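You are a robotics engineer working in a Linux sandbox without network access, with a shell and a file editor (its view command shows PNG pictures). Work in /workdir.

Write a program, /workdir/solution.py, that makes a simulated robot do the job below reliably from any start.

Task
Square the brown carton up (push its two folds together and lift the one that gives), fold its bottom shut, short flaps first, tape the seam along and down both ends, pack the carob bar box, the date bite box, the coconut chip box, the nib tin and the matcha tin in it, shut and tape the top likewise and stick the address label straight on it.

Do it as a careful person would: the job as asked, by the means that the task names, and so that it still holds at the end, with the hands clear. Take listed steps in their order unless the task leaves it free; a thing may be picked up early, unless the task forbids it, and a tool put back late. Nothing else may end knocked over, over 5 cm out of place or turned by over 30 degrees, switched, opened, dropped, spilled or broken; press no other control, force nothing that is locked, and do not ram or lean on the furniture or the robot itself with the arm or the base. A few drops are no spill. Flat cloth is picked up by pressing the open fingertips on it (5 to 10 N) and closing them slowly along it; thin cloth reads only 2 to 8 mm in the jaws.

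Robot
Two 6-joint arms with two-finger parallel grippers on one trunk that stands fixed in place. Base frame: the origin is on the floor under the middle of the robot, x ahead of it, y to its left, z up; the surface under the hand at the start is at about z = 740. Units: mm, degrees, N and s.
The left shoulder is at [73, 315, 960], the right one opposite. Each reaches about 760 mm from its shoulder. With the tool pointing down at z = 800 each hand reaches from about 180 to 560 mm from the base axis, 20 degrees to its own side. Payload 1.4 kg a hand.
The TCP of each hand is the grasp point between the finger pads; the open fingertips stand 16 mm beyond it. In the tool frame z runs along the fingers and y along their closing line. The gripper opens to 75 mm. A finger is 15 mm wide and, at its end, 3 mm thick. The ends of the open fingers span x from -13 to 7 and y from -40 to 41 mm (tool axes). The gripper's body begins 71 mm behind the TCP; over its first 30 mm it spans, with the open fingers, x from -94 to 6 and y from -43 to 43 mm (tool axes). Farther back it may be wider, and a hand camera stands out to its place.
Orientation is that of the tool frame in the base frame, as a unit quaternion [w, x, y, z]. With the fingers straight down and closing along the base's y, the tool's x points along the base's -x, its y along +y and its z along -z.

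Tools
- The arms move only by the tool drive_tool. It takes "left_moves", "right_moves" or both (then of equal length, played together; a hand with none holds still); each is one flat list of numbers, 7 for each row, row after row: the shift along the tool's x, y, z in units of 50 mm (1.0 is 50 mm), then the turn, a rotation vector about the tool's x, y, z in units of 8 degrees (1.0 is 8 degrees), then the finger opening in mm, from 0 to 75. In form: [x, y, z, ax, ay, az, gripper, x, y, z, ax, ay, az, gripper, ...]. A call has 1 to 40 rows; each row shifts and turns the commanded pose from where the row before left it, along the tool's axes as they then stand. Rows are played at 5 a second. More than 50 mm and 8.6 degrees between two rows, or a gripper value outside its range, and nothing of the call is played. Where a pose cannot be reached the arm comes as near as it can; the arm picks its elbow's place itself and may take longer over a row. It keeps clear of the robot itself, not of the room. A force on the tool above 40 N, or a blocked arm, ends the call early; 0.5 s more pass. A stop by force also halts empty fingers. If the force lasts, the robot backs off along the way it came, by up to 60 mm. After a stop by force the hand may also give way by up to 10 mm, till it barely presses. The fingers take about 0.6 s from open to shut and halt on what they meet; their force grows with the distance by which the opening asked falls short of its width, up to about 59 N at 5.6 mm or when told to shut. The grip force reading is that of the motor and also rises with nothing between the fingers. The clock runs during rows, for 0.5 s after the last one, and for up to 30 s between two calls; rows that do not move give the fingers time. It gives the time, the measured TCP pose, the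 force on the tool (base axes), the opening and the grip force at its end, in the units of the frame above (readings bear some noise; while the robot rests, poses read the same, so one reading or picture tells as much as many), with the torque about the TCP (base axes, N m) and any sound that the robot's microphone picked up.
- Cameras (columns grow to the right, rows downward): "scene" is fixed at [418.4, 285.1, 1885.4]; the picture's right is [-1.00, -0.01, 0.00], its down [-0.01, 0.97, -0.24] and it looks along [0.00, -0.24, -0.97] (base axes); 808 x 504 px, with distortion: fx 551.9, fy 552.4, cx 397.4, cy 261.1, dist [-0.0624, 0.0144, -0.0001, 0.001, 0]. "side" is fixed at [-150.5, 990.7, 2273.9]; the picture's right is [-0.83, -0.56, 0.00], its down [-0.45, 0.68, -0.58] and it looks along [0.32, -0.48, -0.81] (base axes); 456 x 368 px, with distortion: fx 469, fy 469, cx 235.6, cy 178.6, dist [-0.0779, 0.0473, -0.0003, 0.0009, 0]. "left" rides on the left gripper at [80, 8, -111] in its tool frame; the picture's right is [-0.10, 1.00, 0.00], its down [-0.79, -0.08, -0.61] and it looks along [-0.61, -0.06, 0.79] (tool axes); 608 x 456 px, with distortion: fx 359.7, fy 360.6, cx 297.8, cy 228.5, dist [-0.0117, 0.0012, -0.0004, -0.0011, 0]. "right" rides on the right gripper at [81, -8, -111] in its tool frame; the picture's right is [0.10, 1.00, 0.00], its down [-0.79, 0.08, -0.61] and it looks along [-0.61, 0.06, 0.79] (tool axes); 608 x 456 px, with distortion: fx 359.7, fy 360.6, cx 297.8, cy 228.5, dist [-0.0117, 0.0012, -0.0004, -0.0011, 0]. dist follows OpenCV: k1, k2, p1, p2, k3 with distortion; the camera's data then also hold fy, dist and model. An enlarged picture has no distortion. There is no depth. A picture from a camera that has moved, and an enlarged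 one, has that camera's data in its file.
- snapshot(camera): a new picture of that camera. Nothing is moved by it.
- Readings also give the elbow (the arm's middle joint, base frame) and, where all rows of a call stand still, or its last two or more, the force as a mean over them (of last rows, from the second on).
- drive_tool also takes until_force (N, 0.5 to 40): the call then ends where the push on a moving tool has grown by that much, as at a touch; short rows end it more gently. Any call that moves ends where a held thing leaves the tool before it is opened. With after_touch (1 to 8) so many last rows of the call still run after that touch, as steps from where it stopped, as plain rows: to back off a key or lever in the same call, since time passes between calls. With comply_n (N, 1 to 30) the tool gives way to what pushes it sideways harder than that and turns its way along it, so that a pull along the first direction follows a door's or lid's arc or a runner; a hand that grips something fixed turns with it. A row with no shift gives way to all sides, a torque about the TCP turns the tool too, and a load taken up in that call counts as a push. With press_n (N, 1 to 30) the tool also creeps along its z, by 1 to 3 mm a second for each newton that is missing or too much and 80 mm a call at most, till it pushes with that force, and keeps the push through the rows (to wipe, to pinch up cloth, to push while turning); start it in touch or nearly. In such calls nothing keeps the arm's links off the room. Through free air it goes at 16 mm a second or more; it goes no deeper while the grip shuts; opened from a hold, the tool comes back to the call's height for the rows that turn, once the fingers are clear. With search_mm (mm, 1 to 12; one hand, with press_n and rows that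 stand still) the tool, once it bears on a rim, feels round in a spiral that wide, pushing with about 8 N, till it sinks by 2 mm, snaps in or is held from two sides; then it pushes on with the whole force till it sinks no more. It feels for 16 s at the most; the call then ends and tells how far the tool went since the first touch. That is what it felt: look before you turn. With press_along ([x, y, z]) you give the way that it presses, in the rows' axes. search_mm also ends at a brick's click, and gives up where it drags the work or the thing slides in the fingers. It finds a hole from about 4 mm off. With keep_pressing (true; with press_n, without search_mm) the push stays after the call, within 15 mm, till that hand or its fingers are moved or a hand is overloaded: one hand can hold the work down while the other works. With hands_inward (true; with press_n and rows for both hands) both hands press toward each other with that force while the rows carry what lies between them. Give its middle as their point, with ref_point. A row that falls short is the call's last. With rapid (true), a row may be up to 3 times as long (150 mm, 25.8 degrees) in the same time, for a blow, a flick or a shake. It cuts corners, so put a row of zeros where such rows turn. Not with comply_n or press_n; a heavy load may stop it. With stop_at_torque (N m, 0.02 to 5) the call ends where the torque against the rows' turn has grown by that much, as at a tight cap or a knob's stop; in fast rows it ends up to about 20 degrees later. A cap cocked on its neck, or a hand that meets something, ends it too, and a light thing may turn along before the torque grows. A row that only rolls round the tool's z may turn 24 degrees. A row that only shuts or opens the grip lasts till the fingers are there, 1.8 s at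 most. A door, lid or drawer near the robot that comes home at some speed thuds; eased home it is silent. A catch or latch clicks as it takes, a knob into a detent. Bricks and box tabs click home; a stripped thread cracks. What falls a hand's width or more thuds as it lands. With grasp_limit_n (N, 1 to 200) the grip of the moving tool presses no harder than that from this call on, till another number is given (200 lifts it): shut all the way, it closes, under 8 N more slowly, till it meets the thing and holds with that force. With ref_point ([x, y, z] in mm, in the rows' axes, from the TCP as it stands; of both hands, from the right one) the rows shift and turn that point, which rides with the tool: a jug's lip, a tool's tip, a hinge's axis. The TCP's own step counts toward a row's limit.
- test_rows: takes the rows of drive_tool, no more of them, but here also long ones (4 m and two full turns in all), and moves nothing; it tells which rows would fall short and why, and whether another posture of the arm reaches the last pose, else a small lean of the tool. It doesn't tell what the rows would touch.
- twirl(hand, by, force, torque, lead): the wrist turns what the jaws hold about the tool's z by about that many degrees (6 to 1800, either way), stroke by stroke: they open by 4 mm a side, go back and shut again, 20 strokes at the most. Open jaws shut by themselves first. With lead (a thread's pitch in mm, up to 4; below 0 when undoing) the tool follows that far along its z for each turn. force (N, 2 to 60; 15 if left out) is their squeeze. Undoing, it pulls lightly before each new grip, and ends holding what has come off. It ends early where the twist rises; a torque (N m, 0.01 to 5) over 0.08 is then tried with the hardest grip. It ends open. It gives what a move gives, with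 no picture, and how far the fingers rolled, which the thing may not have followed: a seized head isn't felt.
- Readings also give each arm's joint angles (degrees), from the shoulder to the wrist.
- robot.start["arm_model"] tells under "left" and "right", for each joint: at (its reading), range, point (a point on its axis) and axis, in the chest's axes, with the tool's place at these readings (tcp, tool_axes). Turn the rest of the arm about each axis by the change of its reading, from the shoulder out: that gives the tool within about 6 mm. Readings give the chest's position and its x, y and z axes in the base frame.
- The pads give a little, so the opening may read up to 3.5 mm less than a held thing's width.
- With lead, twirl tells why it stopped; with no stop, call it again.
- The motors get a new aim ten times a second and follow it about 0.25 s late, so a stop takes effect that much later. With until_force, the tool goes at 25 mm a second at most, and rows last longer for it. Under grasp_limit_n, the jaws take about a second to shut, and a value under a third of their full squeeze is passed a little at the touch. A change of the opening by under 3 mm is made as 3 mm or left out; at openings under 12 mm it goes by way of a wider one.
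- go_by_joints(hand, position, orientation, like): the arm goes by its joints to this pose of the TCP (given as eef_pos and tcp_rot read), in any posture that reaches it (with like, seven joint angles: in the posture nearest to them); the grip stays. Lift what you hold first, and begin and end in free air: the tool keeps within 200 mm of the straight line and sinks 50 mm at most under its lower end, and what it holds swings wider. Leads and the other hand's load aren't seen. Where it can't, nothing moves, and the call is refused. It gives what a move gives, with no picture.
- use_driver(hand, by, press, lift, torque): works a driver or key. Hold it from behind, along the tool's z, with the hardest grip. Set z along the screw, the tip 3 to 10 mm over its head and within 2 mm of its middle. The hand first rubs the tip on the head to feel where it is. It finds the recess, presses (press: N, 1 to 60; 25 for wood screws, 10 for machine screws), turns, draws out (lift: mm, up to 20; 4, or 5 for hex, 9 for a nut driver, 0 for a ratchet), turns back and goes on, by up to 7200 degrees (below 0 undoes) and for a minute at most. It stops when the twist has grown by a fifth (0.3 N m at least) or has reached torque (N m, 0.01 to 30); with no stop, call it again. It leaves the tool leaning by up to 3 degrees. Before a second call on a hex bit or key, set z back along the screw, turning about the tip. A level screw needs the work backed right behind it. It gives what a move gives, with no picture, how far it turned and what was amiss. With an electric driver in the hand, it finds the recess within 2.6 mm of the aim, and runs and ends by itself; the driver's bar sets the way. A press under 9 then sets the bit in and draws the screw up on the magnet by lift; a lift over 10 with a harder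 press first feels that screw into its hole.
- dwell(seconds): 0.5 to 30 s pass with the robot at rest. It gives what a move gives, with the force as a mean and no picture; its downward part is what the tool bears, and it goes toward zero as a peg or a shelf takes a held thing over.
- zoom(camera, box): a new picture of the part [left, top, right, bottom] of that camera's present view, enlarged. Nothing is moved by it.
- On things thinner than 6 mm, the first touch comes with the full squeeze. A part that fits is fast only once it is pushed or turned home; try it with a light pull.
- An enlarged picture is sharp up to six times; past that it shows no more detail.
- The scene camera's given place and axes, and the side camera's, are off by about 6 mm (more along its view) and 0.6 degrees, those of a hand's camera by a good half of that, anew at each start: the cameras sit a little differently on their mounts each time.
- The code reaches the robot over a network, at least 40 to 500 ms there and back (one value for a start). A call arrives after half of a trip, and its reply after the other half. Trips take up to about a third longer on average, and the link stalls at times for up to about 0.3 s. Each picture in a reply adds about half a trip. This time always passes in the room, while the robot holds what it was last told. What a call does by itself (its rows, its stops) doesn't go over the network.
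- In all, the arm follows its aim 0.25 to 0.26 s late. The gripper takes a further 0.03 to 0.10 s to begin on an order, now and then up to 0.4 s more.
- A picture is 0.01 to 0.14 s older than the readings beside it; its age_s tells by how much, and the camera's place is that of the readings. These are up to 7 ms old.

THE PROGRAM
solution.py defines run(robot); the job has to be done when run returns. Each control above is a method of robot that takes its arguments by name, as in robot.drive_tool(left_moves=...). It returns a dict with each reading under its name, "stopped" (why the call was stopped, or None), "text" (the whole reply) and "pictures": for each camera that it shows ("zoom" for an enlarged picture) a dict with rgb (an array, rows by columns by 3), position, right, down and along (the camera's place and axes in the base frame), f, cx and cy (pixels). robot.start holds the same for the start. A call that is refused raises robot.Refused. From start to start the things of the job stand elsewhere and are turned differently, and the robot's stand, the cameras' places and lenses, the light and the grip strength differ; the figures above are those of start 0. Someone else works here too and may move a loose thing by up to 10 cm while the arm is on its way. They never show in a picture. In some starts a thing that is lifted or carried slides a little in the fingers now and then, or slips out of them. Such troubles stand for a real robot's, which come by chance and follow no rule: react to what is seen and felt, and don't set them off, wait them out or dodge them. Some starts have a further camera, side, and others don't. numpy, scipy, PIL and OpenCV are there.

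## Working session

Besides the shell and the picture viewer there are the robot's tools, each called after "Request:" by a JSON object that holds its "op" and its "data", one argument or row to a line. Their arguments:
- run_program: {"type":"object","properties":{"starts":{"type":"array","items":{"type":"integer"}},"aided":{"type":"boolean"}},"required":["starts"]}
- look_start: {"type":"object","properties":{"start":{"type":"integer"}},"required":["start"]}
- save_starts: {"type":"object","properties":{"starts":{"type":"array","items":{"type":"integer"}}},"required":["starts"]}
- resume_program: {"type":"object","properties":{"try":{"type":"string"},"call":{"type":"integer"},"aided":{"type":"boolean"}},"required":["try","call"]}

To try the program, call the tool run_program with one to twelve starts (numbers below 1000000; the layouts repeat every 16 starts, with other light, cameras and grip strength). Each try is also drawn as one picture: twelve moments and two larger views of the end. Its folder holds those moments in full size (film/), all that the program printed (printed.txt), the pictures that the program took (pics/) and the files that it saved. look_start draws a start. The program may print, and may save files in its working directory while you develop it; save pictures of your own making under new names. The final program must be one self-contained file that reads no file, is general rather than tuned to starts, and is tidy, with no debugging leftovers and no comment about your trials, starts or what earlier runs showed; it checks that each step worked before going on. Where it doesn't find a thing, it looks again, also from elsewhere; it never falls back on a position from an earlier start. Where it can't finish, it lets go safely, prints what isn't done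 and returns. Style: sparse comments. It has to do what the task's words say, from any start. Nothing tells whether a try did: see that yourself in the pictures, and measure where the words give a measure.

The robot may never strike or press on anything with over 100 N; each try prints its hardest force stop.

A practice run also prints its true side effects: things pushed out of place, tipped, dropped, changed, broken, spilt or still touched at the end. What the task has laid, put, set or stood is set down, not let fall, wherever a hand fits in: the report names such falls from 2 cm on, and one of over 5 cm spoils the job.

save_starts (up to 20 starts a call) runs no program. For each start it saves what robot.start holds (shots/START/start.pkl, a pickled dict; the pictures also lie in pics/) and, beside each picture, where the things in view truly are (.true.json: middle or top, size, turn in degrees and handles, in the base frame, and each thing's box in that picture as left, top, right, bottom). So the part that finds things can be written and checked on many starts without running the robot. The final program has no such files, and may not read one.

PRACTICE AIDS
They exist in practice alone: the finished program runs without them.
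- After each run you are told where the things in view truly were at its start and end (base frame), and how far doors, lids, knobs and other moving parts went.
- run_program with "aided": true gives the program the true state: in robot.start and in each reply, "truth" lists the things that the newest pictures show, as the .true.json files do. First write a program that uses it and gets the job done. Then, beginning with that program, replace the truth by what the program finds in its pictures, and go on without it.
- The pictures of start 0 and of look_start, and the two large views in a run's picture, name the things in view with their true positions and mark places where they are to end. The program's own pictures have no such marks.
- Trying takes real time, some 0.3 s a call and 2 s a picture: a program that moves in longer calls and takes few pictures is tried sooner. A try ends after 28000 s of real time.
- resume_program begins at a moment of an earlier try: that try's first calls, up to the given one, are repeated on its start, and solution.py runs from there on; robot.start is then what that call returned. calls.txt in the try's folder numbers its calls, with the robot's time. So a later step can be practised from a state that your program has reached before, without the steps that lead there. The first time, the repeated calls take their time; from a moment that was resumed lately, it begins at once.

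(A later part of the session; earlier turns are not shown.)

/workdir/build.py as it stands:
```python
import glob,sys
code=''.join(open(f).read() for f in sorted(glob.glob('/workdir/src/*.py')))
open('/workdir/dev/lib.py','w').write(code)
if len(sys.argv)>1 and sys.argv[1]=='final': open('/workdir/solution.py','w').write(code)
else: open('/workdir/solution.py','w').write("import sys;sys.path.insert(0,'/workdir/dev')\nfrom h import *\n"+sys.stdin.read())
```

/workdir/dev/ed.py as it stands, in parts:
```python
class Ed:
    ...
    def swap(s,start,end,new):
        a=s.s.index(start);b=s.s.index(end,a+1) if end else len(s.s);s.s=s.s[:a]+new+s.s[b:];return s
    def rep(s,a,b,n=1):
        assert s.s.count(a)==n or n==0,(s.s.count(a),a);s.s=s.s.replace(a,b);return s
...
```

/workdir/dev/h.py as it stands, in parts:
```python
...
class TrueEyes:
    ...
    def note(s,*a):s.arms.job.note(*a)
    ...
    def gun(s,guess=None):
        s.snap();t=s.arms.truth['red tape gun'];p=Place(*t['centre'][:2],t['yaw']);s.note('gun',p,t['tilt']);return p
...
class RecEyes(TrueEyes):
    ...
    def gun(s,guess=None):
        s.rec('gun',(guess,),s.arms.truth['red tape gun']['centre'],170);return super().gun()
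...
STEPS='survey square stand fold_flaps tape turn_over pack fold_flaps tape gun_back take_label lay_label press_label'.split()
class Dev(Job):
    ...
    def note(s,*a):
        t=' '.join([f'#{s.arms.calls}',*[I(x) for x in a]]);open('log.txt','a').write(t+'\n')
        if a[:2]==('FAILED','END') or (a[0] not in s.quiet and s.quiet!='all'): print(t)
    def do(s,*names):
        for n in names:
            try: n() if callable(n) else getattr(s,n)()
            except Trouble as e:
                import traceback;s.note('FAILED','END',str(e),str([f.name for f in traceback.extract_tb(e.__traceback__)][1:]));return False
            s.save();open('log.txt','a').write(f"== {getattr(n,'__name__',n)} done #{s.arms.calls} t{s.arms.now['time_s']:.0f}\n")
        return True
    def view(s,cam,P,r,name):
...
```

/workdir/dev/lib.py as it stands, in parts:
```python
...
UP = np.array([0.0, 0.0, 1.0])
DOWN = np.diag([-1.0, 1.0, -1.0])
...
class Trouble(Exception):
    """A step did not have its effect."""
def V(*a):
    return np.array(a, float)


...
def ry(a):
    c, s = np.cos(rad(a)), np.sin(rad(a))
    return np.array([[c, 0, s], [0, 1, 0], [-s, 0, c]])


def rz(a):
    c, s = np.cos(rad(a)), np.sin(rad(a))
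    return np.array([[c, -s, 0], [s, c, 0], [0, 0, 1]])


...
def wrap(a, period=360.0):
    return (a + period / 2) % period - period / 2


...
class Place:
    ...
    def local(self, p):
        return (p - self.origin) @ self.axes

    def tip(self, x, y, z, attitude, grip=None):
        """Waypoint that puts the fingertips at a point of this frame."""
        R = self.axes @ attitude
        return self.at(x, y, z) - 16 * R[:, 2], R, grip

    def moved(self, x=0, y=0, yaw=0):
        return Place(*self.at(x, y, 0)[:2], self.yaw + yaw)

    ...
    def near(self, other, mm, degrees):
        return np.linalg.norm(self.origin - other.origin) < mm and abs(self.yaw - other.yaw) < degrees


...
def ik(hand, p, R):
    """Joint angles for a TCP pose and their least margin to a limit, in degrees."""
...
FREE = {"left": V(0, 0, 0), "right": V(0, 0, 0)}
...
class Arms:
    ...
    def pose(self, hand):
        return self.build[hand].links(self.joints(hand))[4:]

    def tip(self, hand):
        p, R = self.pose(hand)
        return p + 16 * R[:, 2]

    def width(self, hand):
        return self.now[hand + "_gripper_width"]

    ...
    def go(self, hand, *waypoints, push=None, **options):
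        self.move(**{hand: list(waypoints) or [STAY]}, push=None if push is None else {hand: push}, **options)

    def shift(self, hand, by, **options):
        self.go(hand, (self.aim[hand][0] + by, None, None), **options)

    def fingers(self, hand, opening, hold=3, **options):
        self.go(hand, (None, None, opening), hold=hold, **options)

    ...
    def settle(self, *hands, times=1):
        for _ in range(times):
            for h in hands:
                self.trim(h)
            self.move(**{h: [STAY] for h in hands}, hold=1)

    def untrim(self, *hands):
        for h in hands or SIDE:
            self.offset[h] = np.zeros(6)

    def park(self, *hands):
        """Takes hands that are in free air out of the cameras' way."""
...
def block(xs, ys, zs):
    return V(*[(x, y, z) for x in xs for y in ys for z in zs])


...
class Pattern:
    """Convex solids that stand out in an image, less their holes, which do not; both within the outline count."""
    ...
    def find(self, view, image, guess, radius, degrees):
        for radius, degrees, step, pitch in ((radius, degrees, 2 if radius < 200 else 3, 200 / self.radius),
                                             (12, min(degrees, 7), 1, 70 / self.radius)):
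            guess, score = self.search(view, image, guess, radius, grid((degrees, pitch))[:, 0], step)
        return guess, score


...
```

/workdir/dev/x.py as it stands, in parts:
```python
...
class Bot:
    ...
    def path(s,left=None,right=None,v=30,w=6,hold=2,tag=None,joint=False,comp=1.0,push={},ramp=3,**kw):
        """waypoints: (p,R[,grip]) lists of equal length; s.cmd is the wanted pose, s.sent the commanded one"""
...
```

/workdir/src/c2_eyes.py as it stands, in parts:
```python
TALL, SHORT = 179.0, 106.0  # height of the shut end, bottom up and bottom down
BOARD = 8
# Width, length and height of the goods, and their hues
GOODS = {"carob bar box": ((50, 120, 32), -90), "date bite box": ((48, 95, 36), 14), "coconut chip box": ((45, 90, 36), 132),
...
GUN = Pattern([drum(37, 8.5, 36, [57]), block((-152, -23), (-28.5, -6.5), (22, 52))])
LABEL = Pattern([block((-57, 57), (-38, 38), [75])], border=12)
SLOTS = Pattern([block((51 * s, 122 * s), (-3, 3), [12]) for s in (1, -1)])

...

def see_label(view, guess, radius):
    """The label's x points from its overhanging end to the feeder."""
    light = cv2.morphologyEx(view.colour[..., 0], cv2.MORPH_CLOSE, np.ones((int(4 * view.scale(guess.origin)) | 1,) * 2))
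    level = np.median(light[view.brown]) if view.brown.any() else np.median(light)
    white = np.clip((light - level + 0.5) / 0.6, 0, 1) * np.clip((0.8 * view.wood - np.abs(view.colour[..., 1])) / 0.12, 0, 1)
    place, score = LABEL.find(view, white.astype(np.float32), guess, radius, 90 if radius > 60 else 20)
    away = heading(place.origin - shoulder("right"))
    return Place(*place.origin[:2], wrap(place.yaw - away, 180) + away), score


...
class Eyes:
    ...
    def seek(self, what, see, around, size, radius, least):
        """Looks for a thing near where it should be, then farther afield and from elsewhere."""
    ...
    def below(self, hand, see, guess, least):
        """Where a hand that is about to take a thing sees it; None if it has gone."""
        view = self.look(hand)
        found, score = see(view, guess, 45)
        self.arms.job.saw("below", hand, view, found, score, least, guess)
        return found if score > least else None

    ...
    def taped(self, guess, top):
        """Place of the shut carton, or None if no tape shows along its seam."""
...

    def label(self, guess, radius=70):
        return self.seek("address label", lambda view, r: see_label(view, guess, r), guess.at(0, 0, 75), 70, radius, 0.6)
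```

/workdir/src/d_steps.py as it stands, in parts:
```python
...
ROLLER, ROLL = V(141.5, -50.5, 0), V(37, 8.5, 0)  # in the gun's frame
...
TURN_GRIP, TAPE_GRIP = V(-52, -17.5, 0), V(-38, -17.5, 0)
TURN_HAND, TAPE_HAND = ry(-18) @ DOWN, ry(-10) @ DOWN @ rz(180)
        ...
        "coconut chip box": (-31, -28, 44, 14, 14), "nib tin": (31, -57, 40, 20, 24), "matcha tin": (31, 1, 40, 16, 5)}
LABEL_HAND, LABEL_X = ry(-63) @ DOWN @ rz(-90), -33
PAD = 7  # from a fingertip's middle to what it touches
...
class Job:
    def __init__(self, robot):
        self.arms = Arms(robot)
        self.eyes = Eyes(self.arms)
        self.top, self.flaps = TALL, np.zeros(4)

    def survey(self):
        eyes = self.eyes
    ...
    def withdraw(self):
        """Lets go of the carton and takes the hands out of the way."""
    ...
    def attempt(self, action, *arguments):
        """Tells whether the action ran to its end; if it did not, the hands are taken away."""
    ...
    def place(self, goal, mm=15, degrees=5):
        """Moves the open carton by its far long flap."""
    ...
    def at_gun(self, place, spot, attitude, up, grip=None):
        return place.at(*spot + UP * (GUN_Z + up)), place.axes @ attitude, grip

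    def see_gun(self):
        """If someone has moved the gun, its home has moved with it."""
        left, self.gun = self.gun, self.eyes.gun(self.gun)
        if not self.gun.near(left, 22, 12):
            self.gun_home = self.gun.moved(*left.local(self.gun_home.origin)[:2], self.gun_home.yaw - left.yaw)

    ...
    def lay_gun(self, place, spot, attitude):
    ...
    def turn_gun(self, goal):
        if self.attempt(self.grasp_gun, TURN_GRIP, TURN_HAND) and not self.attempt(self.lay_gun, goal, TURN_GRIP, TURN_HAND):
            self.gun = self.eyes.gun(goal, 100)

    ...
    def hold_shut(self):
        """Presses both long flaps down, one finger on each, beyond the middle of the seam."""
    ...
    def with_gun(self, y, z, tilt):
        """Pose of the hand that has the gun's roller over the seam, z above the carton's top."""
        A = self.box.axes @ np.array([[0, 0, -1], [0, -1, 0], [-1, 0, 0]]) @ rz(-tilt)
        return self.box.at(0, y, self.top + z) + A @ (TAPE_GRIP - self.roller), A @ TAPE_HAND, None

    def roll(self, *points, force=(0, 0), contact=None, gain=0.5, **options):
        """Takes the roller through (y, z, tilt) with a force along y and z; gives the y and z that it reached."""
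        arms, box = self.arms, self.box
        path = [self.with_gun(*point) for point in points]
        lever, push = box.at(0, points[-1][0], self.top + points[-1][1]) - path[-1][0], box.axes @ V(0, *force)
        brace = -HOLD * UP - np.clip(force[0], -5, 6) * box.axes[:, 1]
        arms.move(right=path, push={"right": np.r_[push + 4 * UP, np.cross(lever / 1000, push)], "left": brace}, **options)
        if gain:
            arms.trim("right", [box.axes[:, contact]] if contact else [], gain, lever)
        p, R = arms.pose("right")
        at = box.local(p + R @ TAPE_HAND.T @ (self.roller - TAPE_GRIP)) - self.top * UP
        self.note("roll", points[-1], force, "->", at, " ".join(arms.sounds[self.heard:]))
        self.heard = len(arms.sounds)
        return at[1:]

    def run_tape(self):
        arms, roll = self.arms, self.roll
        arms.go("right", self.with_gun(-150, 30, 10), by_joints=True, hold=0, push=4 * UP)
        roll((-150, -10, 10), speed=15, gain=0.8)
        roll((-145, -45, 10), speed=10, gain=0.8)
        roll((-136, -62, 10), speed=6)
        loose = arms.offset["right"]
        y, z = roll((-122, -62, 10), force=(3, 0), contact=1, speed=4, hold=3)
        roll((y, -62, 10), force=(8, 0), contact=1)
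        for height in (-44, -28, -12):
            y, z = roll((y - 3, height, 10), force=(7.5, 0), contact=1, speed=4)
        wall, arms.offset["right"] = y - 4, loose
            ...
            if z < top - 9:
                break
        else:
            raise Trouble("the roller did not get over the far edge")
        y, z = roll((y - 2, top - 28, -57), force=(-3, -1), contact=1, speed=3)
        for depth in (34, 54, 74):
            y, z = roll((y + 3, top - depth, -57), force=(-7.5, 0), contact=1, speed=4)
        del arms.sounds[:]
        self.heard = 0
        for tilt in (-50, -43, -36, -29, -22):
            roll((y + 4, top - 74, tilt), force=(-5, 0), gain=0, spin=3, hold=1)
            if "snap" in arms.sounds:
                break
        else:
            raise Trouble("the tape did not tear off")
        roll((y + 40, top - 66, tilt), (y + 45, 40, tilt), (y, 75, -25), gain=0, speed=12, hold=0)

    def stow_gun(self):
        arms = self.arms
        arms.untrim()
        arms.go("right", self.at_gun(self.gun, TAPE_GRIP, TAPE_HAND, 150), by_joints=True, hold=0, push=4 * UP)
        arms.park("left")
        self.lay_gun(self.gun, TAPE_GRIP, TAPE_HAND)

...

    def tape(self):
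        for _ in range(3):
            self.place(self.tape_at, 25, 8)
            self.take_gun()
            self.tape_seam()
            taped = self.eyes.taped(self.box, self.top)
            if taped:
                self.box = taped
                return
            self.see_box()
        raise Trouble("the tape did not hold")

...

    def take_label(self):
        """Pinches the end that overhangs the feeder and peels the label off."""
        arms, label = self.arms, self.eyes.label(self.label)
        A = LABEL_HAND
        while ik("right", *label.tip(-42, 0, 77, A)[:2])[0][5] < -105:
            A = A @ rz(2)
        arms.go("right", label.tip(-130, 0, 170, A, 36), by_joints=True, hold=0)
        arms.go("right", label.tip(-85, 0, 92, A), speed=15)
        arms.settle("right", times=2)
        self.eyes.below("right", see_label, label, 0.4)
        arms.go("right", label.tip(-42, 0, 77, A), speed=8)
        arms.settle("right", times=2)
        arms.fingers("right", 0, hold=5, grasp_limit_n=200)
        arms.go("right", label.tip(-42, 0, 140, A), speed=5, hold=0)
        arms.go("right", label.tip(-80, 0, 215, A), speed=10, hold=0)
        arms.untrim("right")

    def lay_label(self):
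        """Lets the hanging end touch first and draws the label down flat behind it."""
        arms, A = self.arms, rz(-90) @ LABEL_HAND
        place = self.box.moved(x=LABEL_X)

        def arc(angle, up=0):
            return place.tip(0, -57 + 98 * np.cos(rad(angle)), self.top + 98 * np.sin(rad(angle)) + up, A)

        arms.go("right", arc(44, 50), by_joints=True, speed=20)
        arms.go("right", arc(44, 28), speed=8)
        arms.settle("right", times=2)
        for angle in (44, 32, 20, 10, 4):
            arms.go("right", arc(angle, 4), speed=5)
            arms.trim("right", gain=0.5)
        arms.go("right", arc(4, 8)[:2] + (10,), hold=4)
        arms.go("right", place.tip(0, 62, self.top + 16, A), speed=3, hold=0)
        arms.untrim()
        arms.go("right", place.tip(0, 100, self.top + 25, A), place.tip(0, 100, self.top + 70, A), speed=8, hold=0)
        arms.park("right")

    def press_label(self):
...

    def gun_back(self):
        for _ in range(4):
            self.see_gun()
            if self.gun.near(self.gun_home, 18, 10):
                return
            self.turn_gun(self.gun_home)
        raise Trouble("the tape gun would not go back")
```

```bash
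cd /workdir; cat dev/h.py; cat lg.sh mont.py; cat dev/d.py dev/ed.py
```

```text
"""development harness: truth-backed eyes, notes, resume"""
import sys,pickle,glob
from lib import *
import lib
from PIL import Image
np.set_printoptions(precision=1,suppress=True,linewidth=200)
def I(v):
    if isinstance(v,dict): return '/'.join(I(x) for x in v.values())
    if isinstance(v,Place): return I([*v.origin[:2],v.yaw])
    if isinstance(v,str): return v
    return ','.join(str(int(round(x))) for x in np.atleast_1d(v))
Place.__repr__=lambda s:I(s)
sys.path.insert(0,'/workdir/dev')
from core import project,rays,on_plane
def true_flat(T):
    """precise flat pose from all listed parts"""
    M={'brown carton':(0,0),'front top flap':(89,0),'front bottom flap':(-89,0),'back wall':(0,-150),'back top flap':(89,-150),'back bottom flap':(-89,-150),
       'left wall':(0,35.2),'left top flap':(85,35.2),'left bottom flap':(-85,35.2),'right wall':(0,-185),'right top flap':(85,-185),'right bottom flap':(-85,-185)}
    assert sum(k in T for k in M)>1
    ks=[k for k in M if k in T];A=np.array([complex(*M[k]) for k in ks]);B=np.array([complex(*T[k]['centre'][:2]) for k in ks])
    r=np.sum((B-B.mean())*np.conj(A-A.mean()));r/=abs(r);o=B.mean()-r*A.mean()
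    return Place(o.real,o.imag,deg(np.angle(r)))
_sight=lib.sight_flat
def sight_rec(view,flat):
    r=_sight(view,flat);a=DevArms.one
    pickle.dump(dict(flat=flat,r=r,q={h:a.joints(h) for h in SIDE},rgb=cv2.imencode('.jpg',view.rgb,[1,95])[1],open=np.packbits(view.open>0),view={k:getattr(view,k) for k in('position','axes','focal','centre','dist')}),open(f'sight_{a.calls:04d}.pkl','wb'));return r
lib.sight_flat=sight_rec
class DevArms(Arms):
    calls=0;job=None
    def __init__(s,robot): DevArms.one=s;super().__init__(robot);s.truth={};s.take(robot.start)
    def take(s,r):
        for t in r.get('truth') or []: s.truth[t['name'].replace('brown carton ','')]=dict(t,seen=s.calls)
    def call(s,control,**kw):
        s.calls+=1;r=super().call(control,**kw);s.take(r)
        if r.get('stopped'):s.job.note('STOP',r['stopped'][:160])
        for l in r['text'].split('\n'):
            if control=='drive_tool' and not l.startswith(('left_','right_','chest','time_s','left joints','right joints','truth','stop','heard')): s.job.note('##',l[:200])
        return r
    def move(s,left=None,right=None,**kw):
        for h,W in(('left',left),('right',right)):
            W=[(w[0],s.aim[h][1] if w[1] is None else w[1]) for w in W or [] if w[0] is not None]
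            if W and margin(h,W)<2: w=min(W,key=lambda w:ik(h,*w)[1]);s.job.note('!! reach',h,I(margin(h,W)),I(w[0]),I(ik(h,*w)[0]))
        s.job.save();super().move(left,right,**kw);s.job.save()
    def dwell(s,t): super().dwell(t);s.job.save()
class TrueEyes:
    def __init__(s,arms): s.arms=arms
    def snap(s,*cams):
        for c in cams or('scene','side'):
            if c in s.arms.robot.start.get('pictures',{c:0}) or c!='side' or s.arms.robot.start['time_s']>0:
                try:s.arms.call('snapshot',camera=c)
                except Trouble:pass
        return {k:t for k,t in s.arms.truth.items() if t['seen']>=s.arms.calls-1}
    def survey(s):
        s.snap();T=s.arms.truth;g=[V(*T[k]['centre']) for k in('carob bar box','coconut chip box')];b=g[0]+(g[1]-g[0])*110/155
        s.table_front=b[0]-175;s.free_span=(T['red tape gun']['centre'][1]+90,b[1]-80);s.note('span',s.free_span,s.table_front)
    def note(s,*a):s.arms.job.note(*a)
    def flat(s,guess=None):
        t=s.snap()['brown carton'];p=Place(*t['centre'][:2],wrap(t['yaw']+90));s.note('flat',p);return p
    def gun(s,guess=None):
        s.snap();t=s.arms.truth['red tape gun'];p=Place(*t['centre'][:2],t['yaw']);s.note('gun',p,t['tilt']);return p
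    def label(s,guess=None):
        s.snap();t=s.arms.truth['address label'];return Place(*t['centre'][:2],t['yaw']+90)
    def good(s,name):
        s.snap('scene','left');t=s.arms.truth[name];p=Place(*t['centre'][:2],wrap(t['yaw']+90,180) if 'box' in name else 88)
        s.note(name,s.arms.job.box.local(V(*t['centre'])),wrap(t['yaw']+90-s.arms.job.box.yaw,180),t.get('tilt',0),'old'*(t['seen']<s.arms.calls-1));return p
    def fit(s,show=True):
        T=s.snap();M={'brown carton':V(-76.5,0,0),'back wall':V(76.5,0,0),'left wall':V(0,111.5,0),'right wall':V(0,-111.5,0)}
        for e,k0 in(('top',1),('bottom',-1)):
            for n,d in(('front',V(-1,0,0)),('back',V(1,0,0)),('left',V(0,1,0)),('right',V(0,-1,0))):
                k=f'{n} {e} flap'
                if k in T: a=rad(T[k]['now']);M[k]=d*(V(76.5,111.5,0)-36*np.sin(a))+V(0,0,k0*(51+36*np.cos(a)))
        ks=[k for k in M if k in T];A=np.array([M[k] for k in ks]);B=np.array([T[k]['centre'] for k in ks])
        U,S,Vt=np.linalg.svd((B-B.mean(0)).T@(A-A.mean(0)));R=U@Vt;c=B.mean(0)-R@A.mean(0);yaw=heading(R[:,1])-90
        if show:s.note('box',c,wrap(yaw-45,180)+45,'top',R[:,2]*100,' '.join(''.join(w[0] for w in k.split()[:2])+f"{T[k]['now']:.0f}" for k in sorted(ks,key=lambda x:x.split()[1:2]+[x]) if 'now' in T[k] and k not in('back wall',)))
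        s.T=T;return c,wrap(yaw-45,180)+45,R
    def tube(s,guess):
        c,yaw,R=s.fit();return Place(*c[:2],yaw),[s.T[k]['now'] for k in('left wall','right wall','back wall') if k in s.T][0]
    def box(s,guess,top,short,long):
        c,yaw,R=s.fit();assert abs(R[2,2])>.97;return Place(*c[:2],yaw)
class RecEyes(TrueEyes):
    """true eyes that keep the pictures"""
    def rec(s,kind,args,P=None,r=0,cam='scene'):
        a=s.arms;pics={cam:a.call('snapshot',camera=cam)['pictures'][cam]};n0=a.calls
        if r:
            c=pics[cam];uv=project(c,P);k=r*c['f']/((np.array(P)-c['position'])@c['along']);H,W=c['rgb'].shape[:2]
            box=[int(x) for x in(max(0,uv[0]-k*W/H),max(0,uv[1]-k),min(W,uv[0]+k*W/H),min(H,uv[1]+k))]
            try:pics['zoom']=a.call('zoom',camera=cam,box=box)['pictures']['zoom']
            except Trouble:pass
        T={k:t for k,t in a.truth.items() if t['seen']>=n0}
        pics={k:dict(p,rgb=cv2.imencode('.png',p['rgb'])[1]) for k,p in pics.items()}
        pickle.dump(dict(kind=kind,args=args,pics=pics,truth=T,old=dict(a.truth),now={k:v for k,v in a.now.items() if k not in('pictures','truth')}),open(f'look_{n0:04d}_{kind}.pkl','wb'))
        s.last=T;return T
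    def snap(s,*cams): return s.last
    def survey(s):
        s.rec('survey',(),V(430,-20,740),330);s.rec('side',(),cam='side') if 'side' in s.arms.robot.start['pictures'] else 0
        s.rec('survey',());super().survey()
    def flat(s,guess=None):
        s.rec('flat',(guess,),guess.at(0,-75,0) if guess else V(430,-70,740),230);return super().flat()
    def gun(s,guess=None):
        s.rec('gun',(guess,),s.arms.truth['red tape gun']['centre'],170);return super().gun()
    def gun_below(s,guess): s.rec('gun_below',(guess,),cam='right')
    def label(s,guess=None):
        if guess:s.rec('label_near',(guess,),cam='right')
        else:s.rec('label',(),s.arms.truth['address label']['centre'],110)
        return super().label()
    def good(s,name,guess=None):
        if guess:s.rec('good_below',(name,guess),cam='left')
        else:s.rec('good',(name,),s.arms.truth[name]['centre'],130 if 'carob' in name else 0)
        return super().good(name)
    def tube(s,guess):
        s.rec('tube',(guess,),guess.at(0,0,80),200);return super().tube(guess)
    def box(s,guess,top,short,long):
        s.rec('box',(guess,top,short,long),guess.at(0,0,top*.7),190 if top>150 else 170);return super().box(guess,top,short,long)
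STEPS='survey square stand fold_flaps tape turn_over pack fold_flaps tape gun_back take_label lay_label press_label'.split()
class Dev(Job):
    quiet=()
    def __init__(s,robot,eyes=Eyes):
        old=lib.Arms,lib.Eyes;lib.Arms,lib.Eyes=DevArms,eyes;super().__init__(robot);lib.Arms,lib.Eyes=old;s.arms.job=s
        if robot.start['time_s']>0:
            key=s.key();best=(1e9,None)
            for f in sorted(glob.glob('/workdir/runs/*/state2.pkl'))[::-1][:60]:
                with open(f,'rb') as fh:
                    try:
                        while 1:
                            k,v=pickle.load(fh);e=np.abs(k-key).sum()
                            if e<best[0]-1e-6 or (e<best[0]+1e-6 and best[2]==f): best=(e,v,f)
                    except EOFError: pass
            for o,d in zip((s,s.arms,s.eyes),pickle.loads(best[1])): o.__dict__.update(d)
            d=pickle.load(open(glob.glob('/workdir/rooms/%s.pkl'%s.tag)[0],'rb'));s.room,s.eyes.fixed=d
            print('resumed at',s.arms.calls,'err',round(best[0],2));assert best[0]<6
    def lab(s,n):
        a=s.arms;s.view('side',s.box.at(-33,10,130),100,n);s.eyes.snap('scene');t=a.truth['address label']
        s.note(n,s.box.local(V(*t['centre'])),wrap(t['yaw']-s.box.yaw,180),t['tilt'],V(*t['foot_top_z'])-846,'tip',s.box.local(a.tip('right')),a.width('right'))
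    off=None
    def saw(s,what,cam,view,found,score,least,guess=None):
        a=s.arms;T={k:t for k,t in a.truth.items() if t['seen']>=a.calls-4};out=[];p=found if isinstance(found,Place) else found[0];t=None
        try:
            if what=='flat carton':
                t=true_flat(T)
                if (s.off is None or a.calls<12) and score>least: s.off=p.origin-t.origin
            elif what=='shut carton': found=(found[0],found[1]*100);t=None
            elif 'carton' in what:
                e=TrueEyes(a);e.snap=lambda *x:T;c,yaw,R=e.fit(False);t=Place(*c[:2],yaw);end='bottom' if R[2,2]<0 else 'top'
                out=['true',' '.join(k.split()[0][0]+I(T[k]['now']) if k in T else '-' for k in ['left wall']+[f'{n} {end} flap' for n in('back','front','left','right')])]+([I(R[:,2]*100)] if abs(R[2,2])<.99 and what=='carton' else [])
            elif what=='below': t=Place(*(guess.origin-s.off)[:2],guess.yaw)
            else: k=T['red tape gun' if 'gun' in what else what];t=Place(*k['centre'][:2],k['yaw']+(0 if 'gun' in what else 90))
        except Exception as e: pass
        err=['err',I([*(p.origin-s.off-t.origin)[:2],wrap(p.yaw-t.yaw,180)])] if t and s.off is not None else []
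        s.note('saw' if score>least else 'MISSED',what,cam or 'hand',p,*([] if p is found else found[1:]),'%.2f'%score,*err,*out)
        pickle.dump(dict(what=what,cam=cam,found=found,score=score,guess=guess,truth=T,top=s.top,off=s.off,rgb=cv2.imencode('.png',view.rgb)[1],open=np.packbits(view.open>0),
            view={k:getattr(view,k) for k in('position','axes','focal','centre','dist')}),open(f'saw_{a.calls:04d}_{what.split()[-1] if what!="flat carton" else "flat"}.pkl','wb'))
    def survey(s):
        import uuid;s.tag=uuid.uuid4().hex;super().survey();pickle.dump((s.room,s.eyes.fixed),open('/workdir/rooms/%s.pkl'%s.tag,'wb'))
    def state(s,name,cam=None,r=230,z=150):
        a=s.arms;n=a.calls
        if cam: s.view(cam,s.box.at(0,0,z),r,name)
        for c in s.eyes.fixed:
            if c!=cam: a.call('snapshot',camera=c)
        T={k:t for k,t in a.truth.items() if t['seen']>n};e=TrueEyes(a);e.snap=lambda *x:T;c,yaw,R=e.fit(False);end='bottom' if R[2,2]<0.5 else 'top'
        w=[T[k]['now'] for k in('left wall','right wall') if k in T]+[180-T[k]['now'] for k in('back wall',) if k in T]
        print(name,f'#{n}',I(c+s.off-V(0,0,740)),I(yaw),'up',I(R[:,2]*100),'wall',I(w[:1]),' '.join(k[0]+I(T[k]['now']) if k in T else '-' for k in [f'{n} {end} flap' for n in('back','front','left','right')]))
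    def trace(s,every=1,cam=None,**kw):
        a=s.arms;old=a.move;k=[0]
        def move(*x,**y):
            old(*x,**y);k[0]+=1
            if k[0]%every==0: s.state('t%02d'%k[0],cam,**kw)
        a.move=move
    def key(s): n=s.arms.now;return np.r_[n['time_s'],n['left_eef_pos'],n['right_eef_pos']]
    def save(s):
        v=[{k:x for k,x in o.__dict__.items() if k not in('arms','eyes','robot','now','job','quiet','cams','note','last','room','fixed','move')} for o in(s,s.arms,s.eyes)]
        with open('state2.pkl','ab') as f: pickle.dump((s.key(),pickle.dumps(v)),f)
    def note(s,*a):
        t=' '.join([f'#{s.arms.calls}',*[I(x) for x in a]]);open('log.txt','a').write(t+'\n')
        if a[:2]==('FAILED','END') or (a[0] not in s.quiet and s.quiet!='all'): print(t)
    def do(s,*names):
        for n in names:
            try: n() if callable(n) else getattr(s,n)()
            except Trouble as e:
                import traceback;s.note('FAILED','END',str(e),str([f.name for f in traceback.extract_tb(e.__traceback__)][1:]));return False
            s.save();open('log.txt','a').write(f"== {getattr(n,'__name__',n)} done #{s.arms.calls} t{s.arms.now['time_s']:.0f}\n")
        return True
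    def view(s,cam,P,r,name):
        if not hasattr(s,'cams'): s.cams={}
        if cam in SIDE or cam not in s.cams: s.cams[cam]=s.arms.call('snapshot',camera=cam)['pictures'][cam]
        c=p=s.cams[cam]
        if r:
            uv=project(c,P);k=max(15,r*c['f']/((np.array(P)-c['position'])@c['along']));H,W=c['rgb'].shape[:2];uv=np.clip(uv,20,[W-20,H-20])
            p=s.arms.call('zoom',camera=cam,box=[int(x) for x in(max(0,uv[0]-k),max(0,uv[1]-k),min(W,uv[0]+k),min(H,uv[1]+k))])['pictures']['zoom']
        Image.fromarray(p['rgb']).save(name+'.png');pickle.dump((p,dict(s.arms.truth),{k:v for k,v in s.arms.now.items() if k not in('pictures','truth')}),open(name+'.pkl','wb'))
#!/bin/bash
# lg.sh run [pattern]: short log of every start of a run
for d in /workdir/runs/$1_*; do echo "--- $(basename $d)"; grep -E "${2:-FAILED|STOP|MISSED|!!|==|build}" $d/log.txt | sed -E 's/== ([a-z_]+) done (#[0-9]+) t[0-9]+/\1\2/' | cut -c1-${3:-130} | awk '/^[a-z_]+#/{printf "%s ",$0;n=1;next}{if(n)print "";n=0;print}END{if(n)print ""}'; done
import sys,glob,os
from PIL import Image,ImageDraw
# mont.py cols width names...   (names relative to the newest run unless they hold a slash)
run=os.environ.get('RUN') or sorted(glob.glob('/workdir/runs/*'))[-1]
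cols,w=int(sys.argv[1]),int(sys.argv[2]);fs=[]
for n in sys.argv[3:]:
    fs+=sorted(glob.glob(n if '/' in n else f'{run}/{n}.png'))
ims=[Image.open(f).convert('RGB') for f in fs]
ims=[i.resize((w,round(i.height*w/i.width)),Image.LANCZOS) for i in ims]
h=max(i.height for i in ims);rows=-(-len(ims)//cols)
W=Image.new('RGB',(cols*w,rows*h))
for k,(i,f) in enumerate(zip(ims,fs)):
    W.paste(i,((k%cols)*w,(k//cols)*h));ImageDraw.Draw(W).text(((k%cols)*w+3,(k//cols)*h+2),os.path.basename(f)[:-4],fill=(255,255,0),stroke_width=1,stroke_fill=(0,0,0))
W.save('/workdir/pics/m.png');print(run,W.size)
"""offline data helpers"""
import sys;sys.path.insert(0,'/workdir/dev')
from h import *
def load(f):
    r=pickle.load(open(f,'rb'))
    for p in r['pics'].values(): p['rgb']=cv2.imdecode(p['rgb'],1)
    r['file']=f;return r
def sheet(ims,cols,w,out='/workdir/pics/m.png',names=None):
    ims=[cv2.resize(i,(w,round(i.shape[0]*w/i.shape[1])),interpolation=cv2.INTER_AREA) for i in ims];h=max(i.shape[0] for i in ims)
    W=np.zeros((-(-len(ims)//cols)*h,cols*w,3),np.uint8)
    for k,i in enumerate(ims):
        W[k//cols*h:k//cols*h+i.shape[0],k%cols*w:k%cols*w+w]=i
        if names: cv2.putText(W,str(names[k]),(k%cols*w+3,k//cols*h+13),0,.45,(255,255,0),1,cv2.LINE_AA)
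    Image.fromarray(W).save(out)
def true_flat(T):
    """precise flat pose from all listed parts"""
    M={'brown carton':(0,0),'front top flap':(89,0),'front bottom flap':(-89,0),'back wall':(0,-150),'back top flap':(89,-150),'back bottom flap':(-89,-150),
       'left wall':(0,35.2),'left top flap':(85,35.2),'left bottom flap':(-85,35.2),'right wall':(0,-185),'right top flap':(85,-185),'right bottom flap':(-85,-185)}
    ks=[k for k in M if k in T];A=np.array([complex(*M[k]) for k in ks]);B=np.array([complex(*T[k]['centre'][:2]) for k in ks])
    r=np.sum((B-B.mean())*np.conj(A-A.mean()));r/=abs(r);o=B.mean()-r*A.mean()
    return Place(o.real,o.imag,deg(np.angle(r)))
def draw(img,c,segs,col=(0,255,0)):
    for a,b in segs:
        P=np.linspace(a,b,12)
        if ((P-c['position'])@c['along']).min()<20: continue
        cv2.polylines(img,[np.round(project(c,P)*8).astype(np.int32)],False,col,1,cv2.LINE_AA,3)
    return img
def ortho(c,F,z,xr,yr,k,step=20):
    y,x=np.meshgrid(np.arange(yr[1],yr[0],-1/k),np.arange(xr[1],xr[0],-1/k))
    P=np.stack([x,y,0*x+z],-1)@F.axes.T+F.origin
    uv=project(c,P).astype(np.float32);im=cv2.remap(c['rgb'],uv[...,0],uv[...,1],cv2.INTER_CUBIC)
    for v in range(yr[0],yr[1],step): u=min(im.shape[1]-1,int((yr[1]-v)*k));cv2.putText(im,str(v),(u-10,10),0,.35,(255,255,255));im[12:20,u]=255
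    for v in range(xr[0],xr[1],step): u=min(im.shape[0]-1,int((xr[1]-v)*k));cv2.putText(im,str(v),(12,u+4),0,.35,(255,255,255));im[u,:10]=255
    return im
def true_view(c,r):
    """camera data shifted so that the flat carton lies at its true place"""
    F=true_flat(r['truth']);v=View(c);W=FLAT_ENDS@F.axes.T+F.origin;o=F.origin
    def model(n): return (W-o)@rz(n[2]).T*(1+n[3]/100)+o+V(n[0],n[1],0)
    n=np.zeros(4);n=n+Match(v,model,FLAT_WIDTHS,n,60).best(grid((30,1),(30,1),(1.5,.5),(0,1)),2)
    for _ in range(2): n=n+Match(v,model,FLAT_WIDTHS,n,10).refine(V(20,20,2,2),n,(3,2,1.5,1.5))
    return n,o

def reload(f):
    r=pickle.load(open(f,'rb'));w=r['view'];rgb=cv2.imdecode(r['rgb'],1)
    v=View(dict(rgb=rgb,position=w['position'],right=w['axes'][:,0],down=w['axes'][:,1],along=w['axes'][:,2],f=w['focal'][0],fy=w['focal'][1],cx=w['centre'][0],cy=w['centre'][1],dist=w['dist']))
    v.open=np.unpackbits(r['open'])[:v.open.size].reshape(v.open.shape).astype(np.float32);v.clear*=v.open;return v,r

def overlay(v,r,found=None):
    f=found or r['found'];im=v.rgb.copy()
    so=Solid(v,lying,f[0],[f[1]]) if len(f)==2 else Solid(v,lambda s,*a:standing(r['top'],s,a),f[0],[f[1],*f[2]])
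    F,E,_=so.placed(so.n)
    for e in v.project(E[unhidden(v.position,E.mean(1),F)]): cv2.line(im,*np.round(e).astype(int).tolist(),(0,255,0),1,cv2.LINE_AA)
    return im,so
class Ed:
    def __init__(s,p): s.p='/workdir/'+p;s.s=open(s.p).read()
    def swap(s,start,end,new):
        a=s.s.index(start);b=s.s.index(end,a+1) if end else len(s.s);s.s=s.s[:a]+new+s.s[b:];return s
    def rep(s,a,b,n=1):
        assert s.s.count(a)==n or n==0,(s.s.count(a),a);s.s=s.s.replace(a,b);return s
    def __enter__(s): return s
    def __exit__(s,t,*a):
        if t is None: open(s.p,'w').write(s.s)
```

View /workdir/runs/118_start9/end.png

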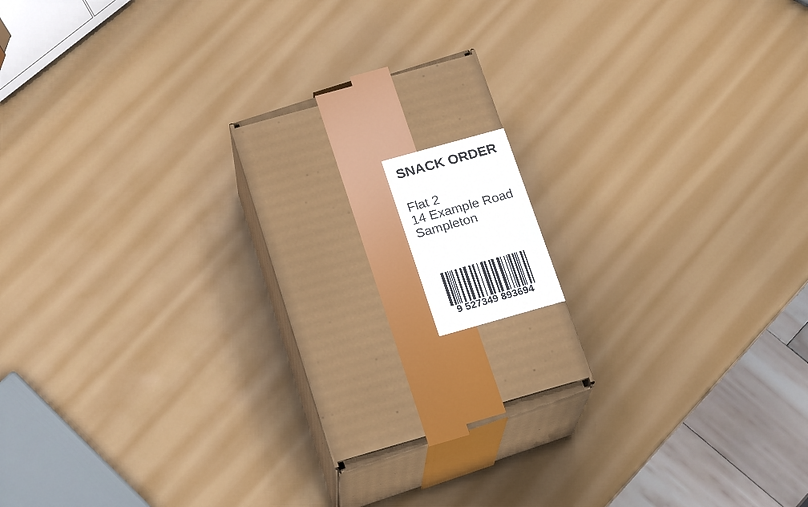

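```bash
cd /workdir; ls pics | head -50; ls runs/118_start9/film runs/118_start9/pics | head -40; cat runs/118_start9/printed.txt | tail -20
```

```text
all0.png
all1.png
m.png
m0.png
m1.png
m2.png
m3.png
top.png
z0.png
z1.png
runs/118_start9/film:
00_429s.png
01_477s.png
02_529s.png
03_593s.png
04_659s.png
05_730s.png
06_855s.png
07_920s.png
08_1029s.png
09_1154s.png
10_1243s.png
11_1365s.png

runs/118_start9/pics:
494_zoom.json
494_zoom.png
498_left.json
498_left.png
515_zoom.json
515_zoom.png
516_scene.json
516_scene.png
517_zoom.json
517_zoom.png
518_side.json
518_side.png
538_zoom.json
538_zoom.png
563_zoom.json
563_zoom.png
600_zoom.json
600_zoom.png
601_zoom.json
601_zoom.png
606_right.json
606_right.png
673_zoom.json
673_zoom.png
674_zoom.json
resumed at 440 err 0.8
packed #461 379,-13,51 14 up 2,1,100 wall 88 - f1 l-2 r-1
taped2 #615 477,-83,71 2 up -31,49,82 wall  - f90 - -
end #672 358,-71,107 7 up 79,39,47 wall  - - - -
```

```bash
cd /workdir; python - <<'E'
from PIL import Image
im=Image.open('runs/118_start9/film/11_1365s.png');print(im.size)
import glob
for f in sorted(glob.glob('runs/118_start9/pics/*.png')): print(f,Image.open(f).size)
E
grep -l . runs/00[2-9]*/*.png 2>/dev/null | head -20
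```

```text
(640, 400)
runs/118_start9/pics/494_zoom.png (808, 507)
runs/118_start9/pics/498_left.png (608, 456)
runs/118_start9/pics/515_zoom.png (808, 507)
runs/118_start9/pics/516_scene.png (808, 504)
runs/118_start9/pics/517_zoom.png (808, 507)
runs/118_start9/pics/518_side.png (456, 368)
runs/118_start9/pics/538_zoom.png (808, 507)
runs/118_start9/pics/563_zoom.png (808, 507)
runs/118_start9/pics/600_zoom.png (808, 507)
runs/118_start9/pics/601_zoom.png (808, 507)
runs/118_start9/pics/606_right.png (608, 456)
runs/118_start9/pics/673_zoom.png (808, 507)
runs/118_start9/pics/674_zoom.png (808, 507)
runs/118_start9/pics/675_side.png (456, 368)
runs/118_start9/pics/676_zoom.png (456, 373)
runs/118_start9/pics/677_scene.png (808, 504)
runs/118_start9/pics/678_zoom.png (808, 507)
runs/118_start9/pics/682_right.png (608, 456)
runs/118_start9/pics/694_zoom.png (808, 507)
runs/118_start9/pics/695_zoom.png (808, 507)
runs/118_start9/pics/696_zoom.png (808, 507)
runs/118_start9/pics/701_right.png (608, 456)
runs/118_start9/pics/733_zoom.png (808, 507)
runs/118_start9/pics/734_side.png (456, 368)
runs/002_start3/a.png
runs/002_start3/b.png
runs/002_start3/c.png
runs/002_start3/cart.png
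runs/002_start3/d.png
runs/002_start3/e.png
runs/002_start3/film.png
runs/002_start3/gun.png
runs/002_start3/lab.png
runs/003_start3/film.png
runs/004_start3/film.png
runs/004_start3/g0.png
runs/004_start3/g1.png
runs/004_start3/g2.png
runs/004_start3/v0.png
runs/004_start3/v1.png
runs/004_start3/v2.png
runs/004_start3/v3.png
runs/004_start3/v4.png
runs/004_start3/z1.png
```

```bash
cd /workdir; RUN=runs/002_start3 python mont.py 3 420 a b c d e cart
```

```text
runs/002_start3 (1260, 528)
```

View /workdir/pics/m.png

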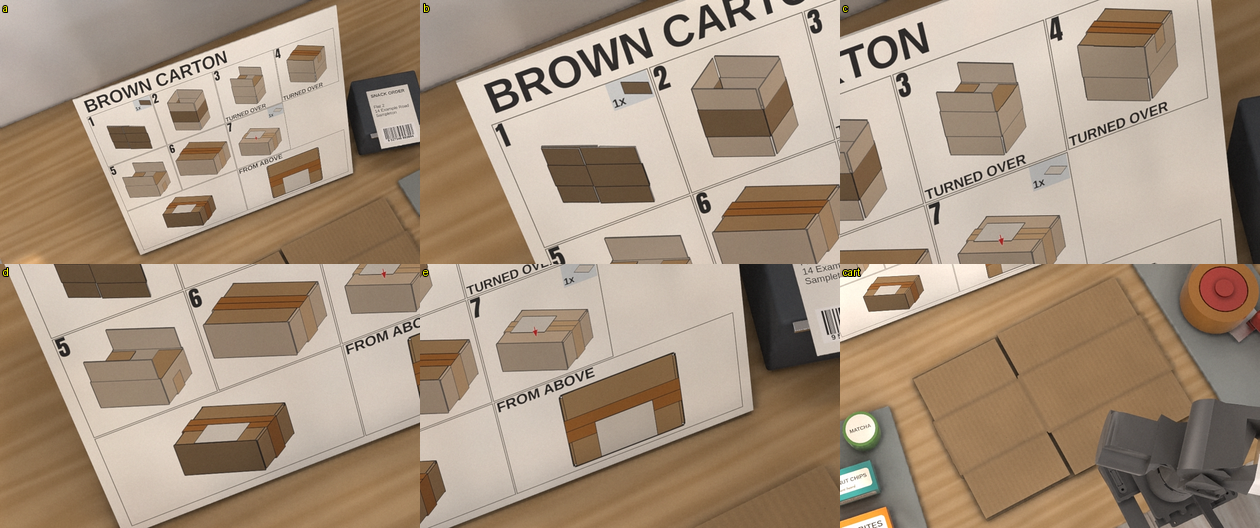

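```bash
cd /workdir; cp -r src src_old3; cd dev; python - <<'E'
from ed import Ed
with Ed('src/d_steps.py') as e:
    e.rep("LABEL_HAND, LABEL_X = ry(-63) @ DOWN @ rz(-90), -33","LABEL_HAND, LABEL_X = ry(-63) @ DOWN @ rz(-90), -29")
    e.rep("""        self.top, self.flaps = TALL, np.zeros(4)
""","""        self.top, self.flaps = TALL, np.zeros(4)
        self.gun = None
""")
    e.swap("    def stow_gun(self):","    def tape(self):",'''    def holds_gun(self):
        return self.arms.grip["right"] == 0 and 17 < self.arms.width("right") < 27

    def leave_seam(self):
        """Takes the left hand off the carton and the gun, from wherever it is, back to its place."""
        arms, box = self.arms, self.box
        arms.untrim()
        if np.linalg.norm(arms.tip("left") - box.at(0, 0, self.top)) < 150:
            arms.shift("left", box.axes @ V(15, 0, 25), speed=6, hold=0, push=FREE["left"])
            arms.shift("left", box.axes @ V(40, 20, 30), hold=0)
        if not self.holds_gun():
            raise Trouble("the tape gun slipped out")
        y, z = self.roller_at()
        if z < 50 and abs(y) < 180:
            away = y + 25 * np.sign(y) * (z < 10)
            arms.shift("right", box.axes @ V(0, away - y, max(0, min(10, z))), speed=8, hold=0, push=4 * UP)
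            arms.shift("right", (70 - z) * UP, speed=12, hold=0)
        if y > -100:
            arms.go("right", self.with_gun(0, 85, -10), hold=0)
        arms.go("right", self.at_gun(self.gun, TAPE_GRIP, TAPE_HAND, 150), by_joints=True, hold=0, push=4 * UP)
        arms.park("left")
        self.lay_gun(self.gun, TAPE_GRIP, TAPE_HAND)

    def tape_seam(self):
        self.heard = 0
        try:
            self.hold_shut()
            self.run_tape()
        except Trouble as trouble:
            self.note("FAILED", "run_tape", str(trouble)[:90])
        self.attempt(self.leave_seam)

''')
    e.rep("A @ (TAPE_GRIP - self.roller)","A @ (TAPE_GRIP - ROLLER)")
    e.rep('''        p, R = arms.pose("right")
        at = box.local(p + R @ TAPE_HAND.T @ (self.roller - TAPE_GRIP)) - self.top * UP
        self.note("roll", points[-1], force, "->", at, " ".join(arms.sounds[self.heard:]))
        self.heard = len(arms.sounds)
        return at[1:]
''','''        self.note("roll", points[-1], force, "->", self.roller_at(), arms.width("right"), " ".join(arms.sounds))
        return self.roller_at()
''')
    e.rep('''    def roll(self, *points''','''    def roller_at(self):
        p, R = self.arms.pose("right")
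        return (self.box.local(p + R @ TAPE_HAND.T @ (ROLLER - TAPE_GRIP)) - self.top * UP)[1:]

    def roll(self, *points''')
    e.rep("        self.heard = 0\n","",2)
    e.rep('''        arms, roll = self.arms, self.roll
''','''        arms, roll = self.arms, self.roll
        del arms.sounds[:]
''')
    e.swap("    def take_label(self):","    def lay_label(self):",'''    def peel_label(self):
        """Pinches the end that overhangs the feeder and peels the label off."""
        arms, label, A = self.arms, self.label, LABEL_HAND
        while ik("right", *label.tip(-42, 0, 77, A)[:2])[0][5] < -105:
            A = A @ rz(2)
        arms.go("right", label.tip(-130, 0, 170, A, 36), by_joints=True, hold=0)
        arms.go("right", label.tip(-85, 0, 92, A), speed=15)
        arms.settle("right", times=2)
        self.eyes.below("right", see_label, label, 0.4)
        arms.go("right", label.tip(-42, 0, 77, A), speed=8)
        arms.settle("right", times=2)
        arms.fingers("right", 0, hold=5, grasp_limit_n=200)
        arms.go("right", label.tip(-42, 0, 140, A), speed=5, hold=0)
        arms.go("right", label.tip(-80, 0, 215, A), speed=10)
        arms.untrim("right")
        if not self.eyes.label_in_hand():
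            raise Trouble("the label is not in the fingers")

    def take_label(self):
        for _ in range(4):
            self.label = self.eyes.label(self.label)
            if self.attempt(self.peel_label):
                return
        raise Trouble("the label would not come off the feeder")

''')
    e.swap("    def gun_back(self):",None,'''    def stick_label(self):
        self.take_label()
        self.lay_label()
        self.press_label()
        self.box = self.eyes.taped(self.box, self.top) or self.box
        label = self.eyes.label(self.box.moved(x=LABEL_X, yaw=90), 40, self.top)
        self.note("label", self.box.local(label.origin), wrap(label.yaw - self.box.yaw - 90, 180))
        if abs(wrap(label.yaw - self.box.yaw - 90, 180)) > 6:
            raise Trouble("the label is askew")

    def gun_back(self):
        for _ in range(4):
            self.see_gun()
            if self.gun.near(self.gun_home, 18, 10):
                return
            self.turn_gun(self.gun_home)
        raise Trouble("the tape gun would not go back")

    def give_up(self):
        with suppress(Trouble):
            self.withdraw()
        if self.gun:
            with suppress(Trouble):
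                self.gun_back()


def run(robot):
    job = Job(robot)
    steps = [("look the table over", job.survey), ("square the carton", job.square), ("stand it bottom up", job.stand),
             ("fold the bottom", job.fold_flaps), ("tape the bottom", job.tape), ("turn it over", job.turn_over),
             ("pack it", job.pack), ("fold the top", job.fold_flaps), ("tape the top", job.tape),
             ("put the tape gun back", job.gun_back), ("stick the label on straight", job.stick_label)]
    for i, (_, step) in enumerate(steps):
        try:
            step()
        except Trouble as trouble:
            print(f"Stopped, because {trouble}. Not done: {', '.join(name for name, _ in steps[i:])}.")
            return job.give_up()
    print("The carton is packed, taped and labelled.")
''')
with Ed('src/c2_eyes.py') as e:
    e.rep("LABEL = Pattern([block((-57, 57), (-38, 38), [75])], border=12)\n","")
    e.rep("BOARD = 8\n","BOARD, FEEDER = 8, 75\n")
    e.rep("def see_label(view, guess, radius):","def see_label(view, guess, radius, height=FEEDER):")
    e.rep("    place, score = LABEL.find(view,","    pattern = Pattern([block((-57, 57), (-38, 38), [height])], border=12)\n    place, score = pattern.find(view,")
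    e.swap("    def label(self, guess, radius=70):",None,'''    def label(self, guess, radius=70, height=FEEDER):
        return self.seek("address label", lambda view, r: see_label(view, guess, r, height), guess.at(0, 0, height), 70, radius, 0.6)

    def label_in_hand(self):
        self.arms.job.view("right", None, 0, "inhand")
        return True
''')
with Ed('dev/h.py') as e:
    e.rep("gun_back take_label lay_label press_label'","gun_back stick_label'")
E
cd ..; python build.py <<'E'
def run(robot):
    j=Dev(robot);j.quiet='all';j.do(*STEPS)
    j.view('scene',j.box.at(0,0,100),170,'end')
E
python -c "import sys;sys.path.insert(0,'dev');import lib"
```

```text
(no output)
```

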